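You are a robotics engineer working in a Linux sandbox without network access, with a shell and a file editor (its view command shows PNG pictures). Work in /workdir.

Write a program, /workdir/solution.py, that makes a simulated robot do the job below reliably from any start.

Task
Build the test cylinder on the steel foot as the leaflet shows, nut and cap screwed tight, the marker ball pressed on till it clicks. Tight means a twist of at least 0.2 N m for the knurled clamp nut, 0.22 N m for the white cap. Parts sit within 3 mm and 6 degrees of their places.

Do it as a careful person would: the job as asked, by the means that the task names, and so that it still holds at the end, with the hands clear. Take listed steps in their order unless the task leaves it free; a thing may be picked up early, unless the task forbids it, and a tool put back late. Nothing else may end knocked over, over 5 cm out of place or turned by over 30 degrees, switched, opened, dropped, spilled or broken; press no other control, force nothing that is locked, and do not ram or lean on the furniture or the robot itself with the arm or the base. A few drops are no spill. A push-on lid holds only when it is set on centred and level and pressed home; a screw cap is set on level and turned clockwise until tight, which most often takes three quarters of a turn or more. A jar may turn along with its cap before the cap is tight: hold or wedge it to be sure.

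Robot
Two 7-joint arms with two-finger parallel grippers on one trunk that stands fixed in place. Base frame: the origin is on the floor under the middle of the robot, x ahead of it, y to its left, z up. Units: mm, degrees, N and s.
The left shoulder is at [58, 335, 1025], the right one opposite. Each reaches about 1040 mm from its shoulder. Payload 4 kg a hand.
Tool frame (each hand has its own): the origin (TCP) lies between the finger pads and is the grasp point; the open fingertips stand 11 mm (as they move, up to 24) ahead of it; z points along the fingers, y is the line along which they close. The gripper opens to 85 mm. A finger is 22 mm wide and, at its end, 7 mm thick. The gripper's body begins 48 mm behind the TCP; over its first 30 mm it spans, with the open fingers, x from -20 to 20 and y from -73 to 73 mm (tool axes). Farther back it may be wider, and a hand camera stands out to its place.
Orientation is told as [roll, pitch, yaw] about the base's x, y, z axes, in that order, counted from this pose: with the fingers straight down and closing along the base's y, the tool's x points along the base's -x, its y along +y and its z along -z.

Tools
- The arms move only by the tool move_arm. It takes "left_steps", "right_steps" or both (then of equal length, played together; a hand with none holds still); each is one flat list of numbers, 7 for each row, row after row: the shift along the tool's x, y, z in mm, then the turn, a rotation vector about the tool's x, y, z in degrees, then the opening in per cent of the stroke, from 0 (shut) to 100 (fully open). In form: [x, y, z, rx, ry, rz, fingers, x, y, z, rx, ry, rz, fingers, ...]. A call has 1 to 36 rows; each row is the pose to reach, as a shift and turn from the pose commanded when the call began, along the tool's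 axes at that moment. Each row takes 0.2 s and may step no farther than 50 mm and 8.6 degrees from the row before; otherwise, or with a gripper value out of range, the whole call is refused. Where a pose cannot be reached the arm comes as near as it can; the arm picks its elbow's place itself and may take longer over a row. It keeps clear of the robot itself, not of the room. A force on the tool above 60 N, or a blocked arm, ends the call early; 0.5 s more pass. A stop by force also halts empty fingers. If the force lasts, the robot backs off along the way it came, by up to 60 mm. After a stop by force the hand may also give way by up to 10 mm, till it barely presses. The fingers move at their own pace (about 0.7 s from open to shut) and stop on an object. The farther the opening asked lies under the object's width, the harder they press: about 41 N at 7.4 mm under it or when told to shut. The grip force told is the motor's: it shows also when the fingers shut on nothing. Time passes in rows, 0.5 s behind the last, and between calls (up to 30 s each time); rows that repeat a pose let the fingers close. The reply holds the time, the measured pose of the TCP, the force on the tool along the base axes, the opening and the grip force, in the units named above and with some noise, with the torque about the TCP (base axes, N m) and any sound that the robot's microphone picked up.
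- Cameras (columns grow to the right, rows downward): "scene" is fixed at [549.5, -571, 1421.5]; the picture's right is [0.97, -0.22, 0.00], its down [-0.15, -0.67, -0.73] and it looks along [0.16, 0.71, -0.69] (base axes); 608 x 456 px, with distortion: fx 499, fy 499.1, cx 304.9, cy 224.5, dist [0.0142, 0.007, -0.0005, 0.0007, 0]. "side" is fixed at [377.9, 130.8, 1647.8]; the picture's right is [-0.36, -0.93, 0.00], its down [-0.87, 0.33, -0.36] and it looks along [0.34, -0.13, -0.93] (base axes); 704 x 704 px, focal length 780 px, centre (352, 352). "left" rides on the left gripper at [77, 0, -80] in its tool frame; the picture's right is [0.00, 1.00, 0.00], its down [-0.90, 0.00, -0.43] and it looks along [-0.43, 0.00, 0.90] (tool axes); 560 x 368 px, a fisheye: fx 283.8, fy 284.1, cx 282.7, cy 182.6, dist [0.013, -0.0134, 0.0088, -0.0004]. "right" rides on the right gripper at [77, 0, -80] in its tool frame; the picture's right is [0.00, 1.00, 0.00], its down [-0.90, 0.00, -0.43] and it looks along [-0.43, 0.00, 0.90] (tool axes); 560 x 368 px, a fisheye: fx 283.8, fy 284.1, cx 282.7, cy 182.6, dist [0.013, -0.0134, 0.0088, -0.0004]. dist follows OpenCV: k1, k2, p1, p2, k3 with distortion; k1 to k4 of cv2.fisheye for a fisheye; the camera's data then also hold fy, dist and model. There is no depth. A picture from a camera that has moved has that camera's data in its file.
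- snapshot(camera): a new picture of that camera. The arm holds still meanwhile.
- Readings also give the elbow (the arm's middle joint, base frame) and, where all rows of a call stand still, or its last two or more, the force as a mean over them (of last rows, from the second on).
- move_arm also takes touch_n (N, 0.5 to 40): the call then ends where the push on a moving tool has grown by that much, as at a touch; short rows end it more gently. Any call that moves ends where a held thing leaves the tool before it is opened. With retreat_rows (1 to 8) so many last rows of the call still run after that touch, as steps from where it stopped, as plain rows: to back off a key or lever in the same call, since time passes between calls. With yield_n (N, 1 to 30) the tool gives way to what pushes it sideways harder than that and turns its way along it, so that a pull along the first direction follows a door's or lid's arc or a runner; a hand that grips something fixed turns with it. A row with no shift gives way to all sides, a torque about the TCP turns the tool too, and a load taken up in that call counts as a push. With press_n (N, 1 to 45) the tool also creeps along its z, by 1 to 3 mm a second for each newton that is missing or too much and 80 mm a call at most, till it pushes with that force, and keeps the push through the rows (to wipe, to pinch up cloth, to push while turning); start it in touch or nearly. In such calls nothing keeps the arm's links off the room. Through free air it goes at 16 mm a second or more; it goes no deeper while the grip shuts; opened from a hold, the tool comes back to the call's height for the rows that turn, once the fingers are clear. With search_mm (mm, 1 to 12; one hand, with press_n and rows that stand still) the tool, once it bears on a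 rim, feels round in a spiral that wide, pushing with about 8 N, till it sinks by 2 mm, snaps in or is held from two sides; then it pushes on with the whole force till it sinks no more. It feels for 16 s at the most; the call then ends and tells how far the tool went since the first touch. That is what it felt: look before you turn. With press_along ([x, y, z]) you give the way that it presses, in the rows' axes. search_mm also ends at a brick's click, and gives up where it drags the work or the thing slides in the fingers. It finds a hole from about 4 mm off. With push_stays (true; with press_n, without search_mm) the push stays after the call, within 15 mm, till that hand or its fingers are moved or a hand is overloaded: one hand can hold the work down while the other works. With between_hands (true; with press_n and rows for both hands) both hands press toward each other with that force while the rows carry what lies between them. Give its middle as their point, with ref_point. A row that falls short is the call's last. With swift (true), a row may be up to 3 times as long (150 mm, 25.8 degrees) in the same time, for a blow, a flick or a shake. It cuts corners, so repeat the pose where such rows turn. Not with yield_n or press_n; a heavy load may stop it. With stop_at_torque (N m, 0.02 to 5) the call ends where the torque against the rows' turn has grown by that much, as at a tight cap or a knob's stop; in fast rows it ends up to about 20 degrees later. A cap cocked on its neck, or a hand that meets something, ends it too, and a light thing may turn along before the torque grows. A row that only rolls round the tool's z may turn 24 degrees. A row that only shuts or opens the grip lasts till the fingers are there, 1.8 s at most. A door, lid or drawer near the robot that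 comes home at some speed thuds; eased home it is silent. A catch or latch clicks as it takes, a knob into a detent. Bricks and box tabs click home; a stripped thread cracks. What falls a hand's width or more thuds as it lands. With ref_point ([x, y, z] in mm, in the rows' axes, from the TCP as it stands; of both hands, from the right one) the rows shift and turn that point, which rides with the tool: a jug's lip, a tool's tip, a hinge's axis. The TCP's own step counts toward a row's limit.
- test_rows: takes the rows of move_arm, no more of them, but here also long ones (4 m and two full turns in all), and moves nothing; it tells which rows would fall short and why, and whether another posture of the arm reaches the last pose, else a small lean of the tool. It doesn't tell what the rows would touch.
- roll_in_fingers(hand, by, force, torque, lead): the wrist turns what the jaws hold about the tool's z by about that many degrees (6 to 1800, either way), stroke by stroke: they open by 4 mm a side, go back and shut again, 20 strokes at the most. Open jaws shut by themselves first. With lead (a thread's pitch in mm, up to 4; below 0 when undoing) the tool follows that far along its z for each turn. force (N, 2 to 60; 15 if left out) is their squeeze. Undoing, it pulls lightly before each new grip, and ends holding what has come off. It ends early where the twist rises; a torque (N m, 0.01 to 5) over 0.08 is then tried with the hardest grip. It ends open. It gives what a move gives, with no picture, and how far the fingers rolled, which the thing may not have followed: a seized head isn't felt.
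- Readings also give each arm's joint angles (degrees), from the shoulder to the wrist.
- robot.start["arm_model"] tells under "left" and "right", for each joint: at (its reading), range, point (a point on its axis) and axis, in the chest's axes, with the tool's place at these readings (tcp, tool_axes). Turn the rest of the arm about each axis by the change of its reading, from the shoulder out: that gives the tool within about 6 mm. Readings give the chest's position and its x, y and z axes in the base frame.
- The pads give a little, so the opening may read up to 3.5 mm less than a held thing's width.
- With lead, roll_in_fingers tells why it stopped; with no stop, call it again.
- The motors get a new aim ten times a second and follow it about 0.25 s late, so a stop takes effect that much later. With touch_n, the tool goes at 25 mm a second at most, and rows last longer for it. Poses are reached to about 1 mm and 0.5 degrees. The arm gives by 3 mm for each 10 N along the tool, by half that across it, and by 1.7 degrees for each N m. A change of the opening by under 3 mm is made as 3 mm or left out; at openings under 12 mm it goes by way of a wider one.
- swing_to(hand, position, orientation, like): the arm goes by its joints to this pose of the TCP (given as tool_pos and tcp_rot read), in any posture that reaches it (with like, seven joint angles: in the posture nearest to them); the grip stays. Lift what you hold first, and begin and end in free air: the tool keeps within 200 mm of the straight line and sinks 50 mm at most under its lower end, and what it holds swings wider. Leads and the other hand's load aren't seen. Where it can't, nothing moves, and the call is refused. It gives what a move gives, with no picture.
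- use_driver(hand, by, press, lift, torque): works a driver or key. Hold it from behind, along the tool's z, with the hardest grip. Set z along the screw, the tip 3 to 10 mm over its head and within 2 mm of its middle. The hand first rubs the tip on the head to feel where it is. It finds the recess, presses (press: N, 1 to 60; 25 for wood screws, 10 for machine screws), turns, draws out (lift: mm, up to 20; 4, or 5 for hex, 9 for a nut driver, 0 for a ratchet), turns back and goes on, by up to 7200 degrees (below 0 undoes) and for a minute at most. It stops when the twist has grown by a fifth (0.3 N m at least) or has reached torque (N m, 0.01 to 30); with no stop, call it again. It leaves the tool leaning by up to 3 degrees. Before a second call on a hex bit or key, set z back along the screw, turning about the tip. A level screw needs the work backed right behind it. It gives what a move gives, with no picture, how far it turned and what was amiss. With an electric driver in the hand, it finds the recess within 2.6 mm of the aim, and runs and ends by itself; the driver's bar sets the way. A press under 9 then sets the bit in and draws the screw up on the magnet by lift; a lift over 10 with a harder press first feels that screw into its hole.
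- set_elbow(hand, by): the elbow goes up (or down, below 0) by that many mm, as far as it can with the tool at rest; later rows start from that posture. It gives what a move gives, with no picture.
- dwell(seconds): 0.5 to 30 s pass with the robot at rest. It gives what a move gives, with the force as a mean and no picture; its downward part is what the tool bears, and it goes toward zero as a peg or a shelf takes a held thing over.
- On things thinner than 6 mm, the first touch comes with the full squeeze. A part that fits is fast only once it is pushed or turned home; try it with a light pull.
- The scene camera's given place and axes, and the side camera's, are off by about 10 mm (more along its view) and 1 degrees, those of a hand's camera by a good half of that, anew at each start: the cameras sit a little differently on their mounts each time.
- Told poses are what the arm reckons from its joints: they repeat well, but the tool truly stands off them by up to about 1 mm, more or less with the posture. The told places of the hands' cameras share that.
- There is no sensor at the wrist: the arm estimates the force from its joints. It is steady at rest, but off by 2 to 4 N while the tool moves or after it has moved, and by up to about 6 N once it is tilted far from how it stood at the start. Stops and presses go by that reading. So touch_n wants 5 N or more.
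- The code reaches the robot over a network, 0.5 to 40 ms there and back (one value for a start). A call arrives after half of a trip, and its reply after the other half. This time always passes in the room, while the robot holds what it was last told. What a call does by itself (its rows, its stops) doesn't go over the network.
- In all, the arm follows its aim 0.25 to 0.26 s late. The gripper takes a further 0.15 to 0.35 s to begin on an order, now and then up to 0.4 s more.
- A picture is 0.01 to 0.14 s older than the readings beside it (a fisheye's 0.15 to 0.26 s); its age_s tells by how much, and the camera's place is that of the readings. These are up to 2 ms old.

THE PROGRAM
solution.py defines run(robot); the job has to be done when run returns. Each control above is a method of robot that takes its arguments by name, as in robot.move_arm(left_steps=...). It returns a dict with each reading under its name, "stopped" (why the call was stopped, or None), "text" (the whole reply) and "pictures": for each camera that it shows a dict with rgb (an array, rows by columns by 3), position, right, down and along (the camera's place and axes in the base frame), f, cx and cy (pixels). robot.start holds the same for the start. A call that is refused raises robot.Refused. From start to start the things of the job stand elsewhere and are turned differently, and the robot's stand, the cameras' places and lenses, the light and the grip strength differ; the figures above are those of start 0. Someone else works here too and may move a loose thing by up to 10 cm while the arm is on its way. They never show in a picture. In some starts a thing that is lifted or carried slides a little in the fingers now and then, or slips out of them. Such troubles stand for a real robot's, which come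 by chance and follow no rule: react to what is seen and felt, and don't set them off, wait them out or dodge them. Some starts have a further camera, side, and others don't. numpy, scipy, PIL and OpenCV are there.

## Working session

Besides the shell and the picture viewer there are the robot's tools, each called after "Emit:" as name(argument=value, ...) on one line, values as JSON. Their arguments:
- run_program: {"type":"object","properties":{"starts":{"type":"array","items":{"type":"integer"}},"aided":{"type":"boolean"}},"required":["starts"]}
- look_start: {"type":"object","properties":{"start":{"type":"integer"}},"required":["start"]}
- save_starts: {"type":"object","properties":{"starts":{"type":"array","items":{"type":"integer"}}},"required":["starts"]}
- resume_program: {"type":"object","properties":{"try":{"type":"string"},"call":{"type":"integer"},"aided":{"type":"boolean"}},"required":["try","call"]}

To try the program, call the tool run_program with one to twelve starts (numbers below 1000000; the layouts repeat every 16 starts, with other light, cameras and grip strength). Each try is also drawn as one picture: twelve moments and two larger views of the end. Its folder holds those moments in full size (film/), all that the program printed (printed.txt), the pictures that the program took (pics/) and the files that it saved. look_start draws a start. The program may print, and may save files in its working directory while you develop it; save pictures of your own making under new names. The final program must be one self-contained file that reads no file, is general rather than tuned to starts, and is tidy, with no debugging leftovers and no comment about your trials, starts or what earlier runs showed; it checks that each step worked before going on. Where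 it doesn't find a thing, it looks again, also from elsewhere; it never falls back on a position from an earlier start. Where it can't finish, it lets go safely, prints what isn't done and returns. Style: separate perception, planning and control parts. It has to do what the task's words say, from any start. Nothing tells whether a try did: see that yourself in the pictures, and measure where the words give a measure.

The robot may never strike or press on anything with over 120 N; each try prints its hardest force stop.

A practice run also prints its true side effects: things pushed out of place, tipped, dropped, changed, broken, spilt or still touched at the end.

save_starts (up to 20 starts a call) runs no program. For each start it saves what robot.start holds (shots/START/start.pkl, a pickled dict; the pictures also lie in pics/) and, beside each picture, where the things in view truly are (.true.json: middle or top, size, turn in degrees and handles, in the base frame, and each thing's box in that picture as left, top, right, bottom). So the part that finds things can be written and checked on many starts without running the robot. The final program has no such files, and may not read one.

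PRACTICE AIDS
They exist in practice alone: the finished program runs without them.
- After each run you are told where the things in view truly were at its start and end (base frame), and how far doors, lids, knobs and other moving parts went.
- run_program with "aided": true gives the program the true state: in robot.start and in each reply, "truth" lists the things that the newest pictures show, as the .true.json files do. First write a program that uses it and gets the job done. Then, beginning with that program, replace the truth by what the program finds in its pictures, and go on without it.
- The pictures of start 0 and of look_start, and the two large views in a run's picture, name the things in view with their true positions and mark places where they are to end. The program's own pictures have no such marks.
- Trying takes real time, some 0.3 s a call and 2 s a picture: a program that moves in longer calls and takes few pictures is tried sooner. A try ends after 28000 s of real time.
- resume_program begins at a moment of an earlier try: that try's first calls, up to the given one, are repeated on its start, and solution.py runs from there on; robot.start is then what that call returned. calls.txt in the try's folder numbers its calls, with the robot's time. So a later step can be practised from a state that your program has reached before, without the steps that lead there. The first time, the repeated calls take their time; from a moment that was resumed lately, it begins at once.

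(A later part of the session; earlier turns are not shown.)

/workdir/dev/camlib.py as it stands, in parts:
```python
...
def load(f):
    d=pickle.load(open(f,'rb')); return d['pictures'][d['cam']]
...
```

Emit:
run_program(starts=[0,3,4,6,7,8,9,10,12,13,14,15], aided=true)

```text
start 0: the program ran to its end; ended at 15 s after 19 calls; force stops 0; side effects: none; picture: runs/009_start0/film.png
truly, at the start (base frame, mm): steel foot middle [648.0, 148.0, 817.0], turned 130.0 degrees; brass weight middle [729.0, 7.0, 747.0], turned -65.0 degrees; white spacer middle [660.0, 62.0, 750.0], turned 167.0 degrees; red damper middle [757.0, 97.0, 747.0], turned -140.0 degrees; blue logger middle [631.0, -37.0, 750.0], turned -18.0 degrees; black spacer middle [595.0, 46.0, 747.0], turned -153.0 degrees; brass weight middle [743.0, -109.0, 747.0], turned -175.0 degrees; wooden sleeve middle [885.0, 80.0, 808.0], turned -164.0 degrees; knurled clamp nut middle [670.0, -102.0, 747.0], turned -149.0 degrees; white cap middle [681.0, 273.0, 755.0], turned 77.0 degrees; marker ball middle [655.0, -231.0, 752.0], turned -47.0 degrees
truly, at the end (base frame, mm): steel foot middle [648.0, 148.0, 817.0], turned 130.0 degrees; brass weight middle [729.0, 7.0, 747.0], turned -65.0 degrees; white spacer middle [660.0, 62.0, 750.0], turned 167.0 degrees; red damper middle [757.0, 97.0, 747.0], turned -140.0 degrees; blue logger middle [631.0, -37.0, 750.0], turned -18.0 degrees; black spacer middle [595.0, 46.0, 747.0], turned -153.0 degrees; brass weight middle [743.0, -109.0, 747.0], turned -175.0 degrees; wooden sleeve middle [885.0, 80.0, 808.0], turned -164.0 degrees; knurled clamp nut middle [670.0, -102.0, 747.0], turned -149.0 degrees; white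 cap middle [681.0, 273.0, 755.0], turned 77.0 degrees; marker ball middle [655.0, -231.0, 752.0], turned -47.0 degrees; processor module middle [595.0, -605.0, 749.0], turned -90.0 degrees; sensor board middle [580.0, -690.0, 747.0], turned -96.0 degrees
46.35147523880005 1798237942.5223308

start 3: the program ran to its end; ended at 15 s after 19 calls; force stops 0; side effects: none; picture: runs/009_start3/film.png
truly, at the start (base frame, mm): steel foot middle [591.0, -80.0, 817.0], turned -153.0 degrees; brass weight middle [635.0, 335.0, 747.0], turned -131.0 degrees; white spacer middle [716.0, 180.0, 750.0], turned 46.0 degrees; red damper middle [714.0, -100.0, 747.0], turned 38.0 degrees; blue logger middle [725.0, 348.0, 750.0], turned -170.0 degrees; black spacer middle [764.0, 99.0, 747.0], turned 103.0 degrees; brass weight middle [772.0, -302.0, 747.0], turned -172.0 degrees; wooden sleeve middle [652.0, -229.0, 808.0], turned 174.0 degrees; knurled clamp nut middle [784.0, 166.0, 747.0], turned -180.0 degrees; white cap middle [716.0, 249.0, 755.0], turned 69.0 degrees; marker ball middle [661.0, 36.0, 752.0], turned 104.0 degrees
truly, at the end (base frame, mm): steel foot middle [591.0, -80.0, 817.0], turned -153.0 degrees; brass weight middle [635.0, 335.0, 747.0], turned -131.0 degrees; white spacer middle [716.0, 180.0, 750.0], turned 46.0 degrees; red damper middle [714.0, -100.0, 747.0], turned 38.0 degrees; blue logger middle [725.0, 348.0, 750.0], turned -170.0 degrees; black spacer middle [764.0, 99.0, 747.0], turned 103.0 degrees; brass weight middle [772.0, -302.0, 747.0], turned -172.0 degrees; wooden sleeve middle [652.0, -229.0, 808.0], turned 174.0 degrees; knurled clamp nut middle [784.0, 166.0, 747.0], turned -180.0 degrees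; white cap middle [716.0, 249.0, 755.0], turned 69.0 degrees; marker ball middle [661.0, 36.0, 752.0], turned 104.0 degrees; processor module middle [595.0, -605.0, 749.0], turned -90.0 degrees; sensor board middle [580.0, -690.0, 747.0], turned -96.0 degrees
46.95094084739685 1798237942.1539366

start 4: the program ran to its end; ended at 14 s after 19 calls; force stops 0; side effects: none; picture: runs/009_start4/film.png
truly, at the start (base frame, mm): steel foot middle [560.0, 176.0, 817.0], turned -35.0 degrees; brass weight middle [658.0, -102.0, 747.0], turned -65.0 degrees; white spacer middle [540.0, -383.0, 750.0], turned -128.0 degrees; red damper middle [656.0, 86.0, 747.0], turned -90.0 degrees; blue logger middle [859.0, 101.0, 750.0], turned 179.0 degrees; black spacer middle [590.0, 295.0, 747.0], turned 80.0 degrees; brass weight middle [782.0, -227.0, 747.0], turned 75.0 degrees; wooden sleeve middle [783.0, 34.0, 808.0], turned -128.0 degrees; knurled clamp nut middle [609.0, -170.0, 747.0], turned -15.0 degrees; white cap middle [715.0, 243.0, 755.0], turned -120.0 degrees; marker ball middle [647.0, 4.0, 752.0], turned -71.0 degrees
truly, at the end (base frame, mm): steel foot middle [560.0, 176.0, 817.0], turned -35.0 degrees; brass weight middle [658.0, -102.0, 747.0], turned -65.0 degrees; white spacer middle [540.0, -383.0, 750.0], turned -128.0 degrees; red damper middle [656.0, 86.0, 747.0], turned -90.0 degrees; blue logger middle [859.0, 101.0, 750.0], turned 179.0 degrees; black spacer middle [590.0, 295.0, 747.0], turned 80.0 degrees; brass weight middle [782.0, -227.0, 747.0], turned 75.0 degrees; wooden sleeve middle [783.0, 34.0, 808.0], turned -128.0 degrees; knurled clamp nut middle [609.0, -170.0, 747.0], turned -15.0 degrees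; white cap middle [715.0, 243.0, 755.0], turned -120.0 degrees; marker ball middle [647.0, 4.0, 752.0], turned -71.0 degrees; processor module middle [595.0, -655.0, 749.0], turned -90.0 degrees; sensor board middle [580.0, -740.0, 747.0], turned -96.0 degrees
35.19673776626587 1798238044.5847967

start 6: the program ran to its end; ended at 15 s after 19 calls; force stops 0; side effects: none; picture: runs/009_start6/film.png
truly, at the start (base frame, mm): steel foot middle [586.0, -45.0, 817.0], turned 31.0 degrees; brass weight middle [676.0, 81.0, 747.0], turned 144.0 degrees; white spacer middle [753.0, -211.0, 750.0], turned 66.0 degrees; red damper middle [786.0, 62.0, 747.0], turned 165.0 degrees; blue logger middle [732.0, 149.0, 750.0], turned 9.0 degrees; black spacer middle [690.0, 304.0, 747.0], turned 154.0 degrees; brass weight middle [636.0, 143.0, 747.0], turned 95.0 degrees; wooden sleeve middle [596.0, -150.0, 808.0], turned 144.0 degrees; knurled clamp nut middle [587.0, 257.0, 747.0], turned -22.0 degrees; white cap middle [836.0, 226.0, 755.0], turned -126.0 degrees; marker ball middle [649.0, 223.0, 752.0], turned 42.0 degrees
truly, at the end (base frame, mm): steel foot middle [586.0, -45.0, 817.0], turned 31.0 degrees; brass weight middle [676.0, 81.0, 747.0], turned 144.0 degrees; white spacer middle [753.0, -211.0, 750.0], turned 66.0 degrees; red damper middle [786.0, 62.0, 747.0], turned 165.0 degrees; blue logger middle [732.0, 149.0, 750.0], turned 9.0 degrees; black spacer middle [690.0, 304.0, 747.0], turned 154.0 degrees; brass weight middle [636.0, 143.0, 747.0], turned 95.0 degrees; wooden sleeve middle [596.0, -150.0, 808.0], turned 144.0 degrees; knurled clamp nut middle [587.0, 257.0, 747.0], turned -22.0 degrees; white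 cap middle [836.0, 226.0, 755.0], turned -126.0 degrees; marker ball middle [649.0, 223.0, 752.0], turned 42.0 degrees; processor module middle [595.0, -605.0, 749.0], turned -90.0 degrees; sensor board middle [580.0, -690.0, 747.0], turned -96.0 degrees
40.42973875999451 1798238001.6385636

start 7: the program ran to its end; ended at 14 s after 19 calls; force stops 0; side effects: none; picture: runs/009_start7/film.png
truly, at the start (base frame, mm): steel foot middle [668.0, 198.0, 817.0], turned -98.0 degrees; brass weight middle [559.0, 360.0, 747.0], turned -112.0 degrees; white spacer middle [658.0, -135.0, 750.0], turned 122.0 degrees; red damper middle [693.0, -203.0, 747.0], turned -46.0 degrees; blue logger middle [554.0, 25.0, 750.0], turned -7.0 degrees; black spacer middle [758.0, 297.0, 747.0], turned -146.0 degrees; brass weight middle [664.0, 10.0, 747.0], turned 124.0 degrees; wooden sleeve middle [781.0, -101.0, 808.0], turned -134.0 degrees; knurled clamp nut middle [555.0, -57.0, 747.0], turned 166.0 degrees; white cap middle [771.0, -5.0, 755.0], turned 130.0 degrees; marker ball middle [695.0, -319.0, 752.0], turned -33.0 degrees
truly, at the end (base frame, mm): steel foot middle [668.0, 198.0, 817.0], turned -98.0 degrees; brass weight middle [559.0, 360.0, 747.0], turned -112.0 degrees; white spacer middle [658.0, -135.0, 750.0], turned 122.0 degrees; red damper middle [693.0, -203.0, 747.0], turned -46.0 degrees; blue logger middle [554.0, 25.0, 750.0], turned -7.0 degrees; black spacer middle [758.0, 297.0, 747.0], turned -146.0 degrees; brass weight middle [664.0, 10.0, 747.0], turned 124.0 degrees; wooden sleeve middle [781.0, -101.0, 808.0], turned -134.0 degrees; knurled clamp nut middle [555.0, -57.0, 747.0], turned 166.0 degrees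; white cap middle [771.0, -5.0, 755.0], turned 130.0 degrees; marker ball middle [695.0, -319.0, 752.0], turned -33.0 degrees; processor module middle [595.0, -605.0, 749.0], turned -90.0 degrees; sensor board middle [580.0, -690.0, 747.0], turned -96.0 degrees
36.84721326828003 1798238038.388761

start 8: the program ran to its end; ended at 15 s after 19 calls; force stops 0; side effects: none; picture: runs/009_start8/film.png
truly, at the start (base frame, mm): steel foot middle [601.0, -89.0, 817.0], turned 175.0 degrees; brass weight middle [763.0, 107.0, 747.0], turned 127.0 degrees; white spacer middle [792.0, -63.0, 750.0], turned -157.0 degrees; red damper middle [716.0, 27.0, 747.0], turned 137.0 degrees; blue logger middle [597.0, 37.0, 750.0], turned 155.0 degrees; black spacer middle [732.0, 179.0, 747.0], turned -124.0 degrees; brass weight middle [541.0, -164.0, 747.0], turned -18.0 degrees; wooden sleeve middle [779.0, -170.0, 808.0], turned 79.0 degrees; knurled clamp nut middle [597.0, 117.0, 747.0], turned 128.0 degrees; white cap middle [660.0, 338.0, 755.0], turned 39.0 degrees; marker ball middle [673.0, -162.0, 752.0], turned 63.0 degrees
truly, at the end (base frame, mm): steel foot middle [601.0, -89.0, 817.0], turned 175.0 degrees; brass weight middle [763.0, 107.0, 747.0], turned 127.0 degrees; white spacer middle [792.0, -63.0, 750.0], turned -157.0 degrees; red damper middle [716.0, 27.0, 747.0], turned 137.0 degrees; blue logger middle [597.0, 37.0, 750.0], turned 155.0 degrees; black spacer middle [732.0, 179.0, 747.0], turned -124.0 degrees; brass weight middle [541.0, -164.0, 747.0], turned -18.0 degrees; wooden sleeve middle [779.0, -170.0, 808.0], turned 79.0 degrees; knurled clamp nut middle [597.0, 117.0, 747.0], turned 128.0 degrees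; white cap middle [660.0, 338.0, 755.0], turned 39.0 degrees; marker ball middle [673.0, -162.0, 752.0], turned 63.0 degrees; processor module middle [595.0, -705.0, 749.0], turned -90.0 degrees; sensor board middle [580.0, -790.0, 747.0], turned -96.0 degrees
39.59648323059082 1798237996.1474717

start 9: the program ran to its end; ended at 15 s after 19 calls; force stops 0; side effects: none; picture: runs/009_start9/film.png
truly, at the start (base frame, mm): steel foot middle [590.0, 249.0, 817.0], turned 56.0 degrees; brass weight middle [774.0, 22.0, 747.0], turned -158.0 degrees; white spacer middle [603.0, 5.0, 750.0], turned -103.0 degrees; red damper middle [771.0, -202.0, 747.0], turned 113.0 degrees; blue logger middle [706.0, 164.0, 750.0], turned 38.0 degrees; black spacer middle [738.0, -63.0, 747.0], turned -104.0 degrees; brass weight middle [576.0, -197.0, 747.0], turned 67.0 degrees; wooden sleeve middle [850.0, -27.0, 808.0], turned 34.0 degrees; knurled clamp nut middle [700.0, 70.0, 747.0], turned -159.0 degrees; white cap middle [674.0, -33.0, 755.0], turned -21.0 degrees; marker ball middle [588.0, -76.0, 752.0], turned 116.0 degrees
truly, at the end (base frame, mm): steel foot middle [590.0, 249.0, 817.0], turned 56.0 degrees; brass weight middle [774.0, 22.0, 747.0], turned -158.0 degrees; white spacer middle [603.0, 5.0, 750.0], turned -103.0 degrees; red damper middle [771.0, -202.0, 747.0], turned 113.0 degrees; blue logger middle [706.0, 164.0, 750.0], turned 38.0 degrees; black spacer middle [738.0, -63.0, 747.0], turned -104.0 degrees; brass weight middle [576.0, -197.0, 747.0], turned 67.0 degrees; wooden sleeve middle [850.0, -27.0, 808.0], turned 34.0 degrees; knurled clamp nut middle [700.0, 70.0, 747.0], turned -159.0 degrees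; white cap middle [674.0, -33.0, 755.0], turned -21.0 degrees; marker ball middle [588.0, -76.0, 752.0], turned 116.0 degrees; processor module middle [595.0, -705.0, 749.0], turned -90.0 degrees; sensor board middle [580.0, -790.0, 747.0], turned -96.0 degrees
36.286625623703 1798238048.1887598

start 10: the program ran to its end; ended at 15 s after 19 calls; force stops 0; side effects: none; picture: runs/009_start10/film.png
truly, at the start (base frame, mm): steel foot middle [659.0, -50.0, 817.0], turned -57.0 degrees; brass weight middle [828.0, 373.0, 747.0], turned -65.0 degrees; white spacer middle [621.0, -230.0, 750.0], turned -22.0 degrees; red damper middle [658.0, 39.0, 747.0], turned -70.0 degrees; blue logger middle [596.0, 118.0, 750.0], turned 160.0 degrees; black spacer middle [849.0, 289.0, 747.0], turned -141.0 degrees; brass weight middle [584.0, 20.0, 747.0], turned -72.0 degrees; wooden sleeve middle [746.0, -44.0, 808.0], turned 169.0 degrees; knurled clamp nut middle [720.0, 317.0, 747.0], turned 2.0 degrees; white cap middle [722.0, 212.0, 755.0], turned 150.0 degrees; marker ball middle [631.0, -143.0, 752.0], turned -46.0 degrees
truly, at the end (base frame, mm): steel foot middle [659.0, -50.0, 817.0], turned -57.0 degrees; brass weight middle [828.0, 373.0, 747.0], turned -65.0 degrees; white spacer middle [621.0, -230.0, 750.0], turned -22.0 degrees; red damper middle [658.0, 39.0, 747.0], turned -70.0 degrees; blue logger middle [596.0, 118.0, 750.0], turned 160.0 degrees; black spacer middle [849.0, 289.0, 747.0], turned -141.0 degrees; brass weight middle [584.0, 20.0, 747.0], turned -72.0 degrees; wooden sleeve middle [746.0, -44.0, 808.0], turned 169.0 degrees; knurled clamp nut middle [720.0, 317.0, 747.0], turned 2.0 degrees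; white cap middle [722.0, 212.0, 755.0], turned 150.0 degrees; marker ball middle [631.0, -143.0, 752.0], turned -46.0 degrees; processor module middle [595.0, -555.0, 749.0], turned -90.0 degrees; sensor board middle [580.0, -640.0, 747.0], turned -96.0 degrees
38.42560648918152 1798237997.9692767

start 12: the program ran to its end; ended at 15 s after 19 calls; force stops 0; side effects: none; picture: runs/009_start12/film.png
truly, at the start (base frame, mm): steel foot middle [614.0, 54.0, 817.0], turned -94.0 degrees; brass weight middle [661.0, 139.0, 747.0], turned 141.0 degrees; white spacer middle [650.0, -78.0, 750.0], turned -162.0 degrees; red damper middle [815.0, -385.0, 747.0], turned 161.0 degrees; blue logger middle [752.0, 258.0, 750.0], turned 36.0 degrees; black spacer middle [666.0, 274.0, 747.0], turned 167.0 degrees; brass weight middle [750.0, -286.0, 747.0], turned -103.0 degrees; wooden sleeve middle [639.0, -175.0, 808.0], turned -155.0 degrees; knurled clamp nut middle [626.0, 324.0, 747.0], turned 79.0 degrees; white cap middle [714.0, 50.0, 755.0], turned 54.0 degrees; marker ball middle [566.0, 176.0, 752.0], turned -129.0 degrees
truly, at the end (base frame, mm): steel foot middle [614.0, 54.0, 817.0], turned -94.0 degrees; brass weight middle [661.0, 139.0, 747.0], turned 141.0 degrees; white spacer middle [650.0, -78.0, 750.0], turned -162.0 degrees; red damper middle [815.0, -385.0, 747.0], turned 161.0 degrees; blue logger middle [752.0, 258.0, 750.0], turned 36.0 degrees; black spacer middle [666.0, 274.0, 747.0], turned 167.0 degrees; brass weight middle [750.0, -286.0, 747.0], turned -103.0 degrees; wooden sleeve middle [639.0, -175.0, 808.0], turned -155.0 degrees; knurled clamp nut middle [626.0, 324.0, 747.0], turned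 79.0 degrees; white cap middle [714.0, 50.0, 755.0], turned 54.0 degrees; marker ball middle [566.0, 176.0, 752.0], turned -129.0 degrees; processor module middle [595.0, -655.0, 749.0], turned -90.0 degrees; sensor board middle [580.0, -740.0, 747.0], turned -96.0 degrees
46.49687361717224 1798237949.7447567

start 13: the program ran to its end; ended at 15 s after 19 calls; force stops 0; side effects: none; picture: runs/009_start13/film.png
truly, at the start (base frame, mm): steel foot middle [562.0, 81.0, 817.0], turned -169.0 degrees; brass weight middle [715.0, 192.0, 747.0], turned 54.0 degrees; white spacer middle [705.0, 66.0, 750.0], turned 159.0 degrees; red damper middle [679.0, -80.0, 747.0], turned -31.0 degrees; blue logger middle [721.0, 273.0, 750.0], turned -54.0 degrees; black spacer middle [780.0, 417.0, 747.0], turned 116.0 degrees; brass weight middle [557.0, -131.0, 747.0], turned 25.0 degrees; wooden sleeve middle [749.0, -107.0, 808.0], turned 88.0 degrees; knurled clamp nut middle [810.0, 104.0, 747.0], turned -123.0 degrees; white cap middle [593.0, 316.0, 755.0], turned 11.0 degrees; marker ball middle [597.0, 248.0, 752.0], turned -12.0 degrees
truly, at the end (base frame, mm): steel foot middle [562.0, 81.0, 817.0], turned -169.0 degrees; brass weight middle [715.0, 192.0, 747.0], turned 54.0 degrees; white spacer middle [705.0, 66.0, 750.0], turned 159.0 degrees; red damper middle [679.0, -80.0, 747.0], turned -31.0 degrees; blue logger middle [721.0, 273.0, 750.0], turned -54.0 degrees; black spacer middle [780.0, 417.0, 747.0], turned 116.0 degrees; brass weight middle [557.0, -131.0, 747.0], turned 25.0 degrees; wooden sleeve middle [749.0, -107.0, 808.0], turned 88.0 degrees; knurled clamp nut middle [810.0, 104.0, 747.0], turned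 -123.0 degrees; white cap middle [593.0, 316.0, 755.0], turned 11.0 degrees; marker ball middle [597.0, 248.0, 752.0], turned -12.0 degrees; processor module middle [595.0, -505.0, 749.0], turned -90.0 degrees; sensor board middle [580.0, -590.0, 747.0], turned -96.0 degrees
40.26849818229675 1798238001.4535944

start 14: the program ran to its end; ended at 17 s after 19 calls; force stops 0; side effects: none; picture: runs/009_start14/film.png
truly, at the start (base frame, mm): steel foot middle [633.0, 445.0, 817.0], turned 114.0 degrees; brass weight middle [757.0, 385.0, 747.0], turned -147.0 degrees; white spacer middle [621.0, 129.0, 750.0], turned -133.0 degrees; red damper middle [799.0, 245.0, 747.0], turned -129.0 degrees; blue logger middle [673.0, 192.0, 750.0], turned 77.0 degrees; black spacer middle [605.0, 191.0, 747.0], turned -106.0 degrees; brass weight middle [706.0, -94.0, 747.0], turned 116.0 degrees; wooden sleeve middle [872.0, -28.0, 808.0], turned -2.0 degrees; knurled clamp nut middle [539.0, 79.0, 747.0], turned -77.0 degrees; white cap middle [829.0, 126.0, 755.0], turned -77.0 degrees; marker ball middle [657.0, 268.0, 752.0], turned 102.0 degrees
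truly, at the end (base frame, mm): steel foot middle [633.0, 445.0, 817.0], turned 114.0 degrees; brass weight middle [757.0, 385.0, 747.0], turned -147.0 degrees; white spacer middle [621.0, 129.0, 750.0], turned -133.0 degrees; red damper middle [799.0, 245.0, 747.0], turned -129.0 degrees; blue logger middle [673.0, 192.0, 750.0], turned 77.0 degrees; black spacer middle [605.0, 191.0, 747.0], turned -106.0 degrees; brass weight middle [706.0, -94.0, 747.0], turned 116.0 degrees; wooden sleeve middle [872.0, -28.0, 808.0], turned -2.0 degrees; knurled clamp nut middle [539.0, 79.0, 747.0], turned -77.0 degrees; white cap middle [829.0, 126.0, 755.0], turned -77.0 degrees; marker ball middle [657.0, 268.0, 752.0], turned 102.0 degrees; processor module middle [595.0, -555.0, 749.0], turned -90.0 degrees; sensor board middle [580.0, -640.0, 747.0], turned -96.0 degrees
37.49978280067444 1798238042.5329084

start 15: the program ran to its end; ended at 16 s after 19 calls; force stops 0; side effects: none; picture: runs/009_start15/film.png
truly, at the start (base frame, mm): steel foot middle [551.0, 262.0, 817.0], turned -7.0 degrees; brass weight middle [681.0, 173.0, 747.0], turned 34.0 degrees; white spacer middle [704.0, -21.0, 750.0], turned 17.0 degrees; red damper middle [868.0, -57.0, 747.0], turned -119.0 degrees; blue logger middle [590.0, 392.0, 750.0], turned 34.0 degrees; black spacer middle [690.0, 380.0, 747.0], turned -6.0 degrees; brass weight middle [588.0, 75.0, 747.0], turned 94.0 degrees; wooden sleeve middle [717.0, -115.0, 808.0], turned 73.0 degrees; knurled clamp nut middle [588.0, 184.0, 747.0], turned 122.0 degrees; white cap middle [798.0, 33.0, 755.0], turned 91.0 degrees; marker ball middle [592.0, -68.0, 752.0], turned 172.0 degrees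; processor module middle [595.0, -555.0, 749.0], turned -90.0 degrees; sensor board middle [580.0, -640.0, 747.0], turned -96.0 degrees
truly, at the end (base frame, mm): steel foot middle [551.0, 262.0, 817.0], turned -7.0 degrees; brass weight middle [681.0, 173.0, 747.0], turned 34.0 degrees; white spacer middle [704.0, -21.0, 750.0], turned 17.0 degrees; red damper middle [868.0, -57.0, 747.0], turned -119.0 degrees; blue logger middle [590.0, 392.0, 750.0], turned 34.0 degrees; black spacer middle [690.0, 380.0, 747.0], turned -6.0 degrees; brass weight middle [588.0, 75.0, 747.0], turned 94.0 degrees; wooden sleeve middle [717.0, -115.0, 808.0], turned 73.0 degrees; knurled clamp nut middle [588.0, 184.0, 747.0], turned 122.0 degrees; white cap middle [798.0, 33.0, 755.0], turned 91.0 degrees; marker ball middle [592.0, -68.0, 752.0], turned 172.0 degrees; processor module middle [595.0, -555.0, 749.0], turned -90.0 degrees; sensor board middle [580.0, -640.0, 747.0], turned -96.0 degrees
44.309613943099976 1798237950.476062
```

```bash
cd /workdir; cat > dev/data.py <<'E'
import glob,pickle,json,re,os,numpy as np
def survey(s):
    d=glob.glob(f'/workdir/runs/00[89]_start{s}')[0]
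    out=[]
    for f in sorted(glob.glob(d+'/v*.pkl')):
        r=pickle.load(open(f,'rb'))
        if r['cam'] in('left','right'): out.append((r['cam'],r['pictures'][r['cam']]))
    return out
def truth(s):
    T={}
    for f in glob.glob(f'/workdir/shots/{s}/pics/*.true.json'):
        for t in json.load(open(f))['things']: T[(t['name'],tuple(t['centre']))]=t
    return list(T.values())
E
cat > /tmp/seg.py <<'E'
import sys; sys.path.insert(0,'/workdir/dev')
from data import *; import cv2
ims=[]
for s,k in [(0,0),(1,4),(3,1),(4,3),(6,8),(7,5),(8,2),(9,9),(10,0),(12,7),(13,4),(15,5)]:
    h,p=survey(s)[k]; rgb=cv2.GaussianBlur(p['rgb'].astype(np.float32),(0,0),.7)
    L=np.log(rgb+8); u=L[...,1]-(L[...,0]+L[...,2])/2; v=L[...,0]-L[...,2]
    m=(u>.1)&(rgb[...,1]>60)&(abs(v)<.35)
    t=np.median(L[m],0); print(s,h,np.exp(t).round()-8,'u',np.percentile(u[m],[1,10,50,90,99]).round(2),'v',np.percentile(v[m],[1,10,50,90,99]).round(2),'G',np.percentile(rgb[...,1][m],[1,50,99]).round())
    d=np.hypot(u-np.median(u[m]),(v-np.median(v[m]))*.5)
    ims.append(np.hstack([p['rgb'][...,::-1],cv2.applyColorMap((np.clip(d/.25,0,1)*255).astype(np.uint8),cv2.COLORMAP_JET)]))
W=np.vstack([np.hstack(ims[i:i+2]) for i in range(0,12,2)]); cv2.imwrite('/tmp/a.png',cv2.resize(W,None,fx=.8,fy=.8,interpolation=cv2.INTER_AREA))
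E
python3 /tmp/seg.py
```

```text
0 left [132. 155. 139.] u [0.11 0.12 0.13 0.14 0.15] v [-0.07 -0.06 -0.05 -0.04 -0.03] G [ 98. 155. 177.]
1 left [166. 189. 167.] u [0.1  0.11 0.12 0.13 0.14] v [-0.02 -0.01 -0.01  0.    0.01] G [125. 189. 215.]
3 right [129. 154. 125.] u [0.13 0.16 0.18 0.2  0.21] v [0.01 0.02 0.04 0.05 0.11] G [ 93. 154. 173.]
4 right [139. 167. 155.] u [0.1  0.11 0.12 0.13 0.15] v [-0.12 -0.11 -0.1  -0.09 -0.08] G [115. 167. 181.]
6 left [162. 180. 150.] u [0.11 0.12 0.14 0.15 0.16] v [0.05 0.06 0.07 0.09 0.12] G [104. 180. 205.]
7 right [142. 173. 158.] u [0.12 0.13 0.14 0.16 0.17] v [-0.12 -0.11 -0.1  -0.1  -0.06] G [103. 173. 185.]
8 left [188. 217. 191.] u [0.11 0.12 0.13 0.14 0.15] v [-0.02 -0.02 -0.01 -0.    0.01] G [155. 217. 240.]
9 right [129. 158. 149.] u [0.1  0.11 0.12 0.13 0.14] v [-0.16 -0.15 -0.13 -0.12 -0.11] G [102. 158. 174.]
10 left [183. 200. 166.] u [0.11 0.12 0.13 0.14 0.15] v [0.08 0.09 0.1  0.11 0.15] G [120. 200. 222.]
12 right [105. 143. 137.] u [0.12 0.14 0.16 0.17 0.18] v [-0.27 -0.26 -0.25 -0.23 -0.03] G [ 87. 143. 157.]
13 left [142. 167. 149.] u [0.1  0.12 0.13 0.14 0.15] v [-0.05 -0.05 -0.04 -0.03 -0.01] G [101. 167. 184.]
15 right [156. 177. 160.] u [0.1  0.1  0.11 0.12 0.14] v [-0.04 -0.03 -0.02 -0.02 -0.  ] G [107. 177. 197.]
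```

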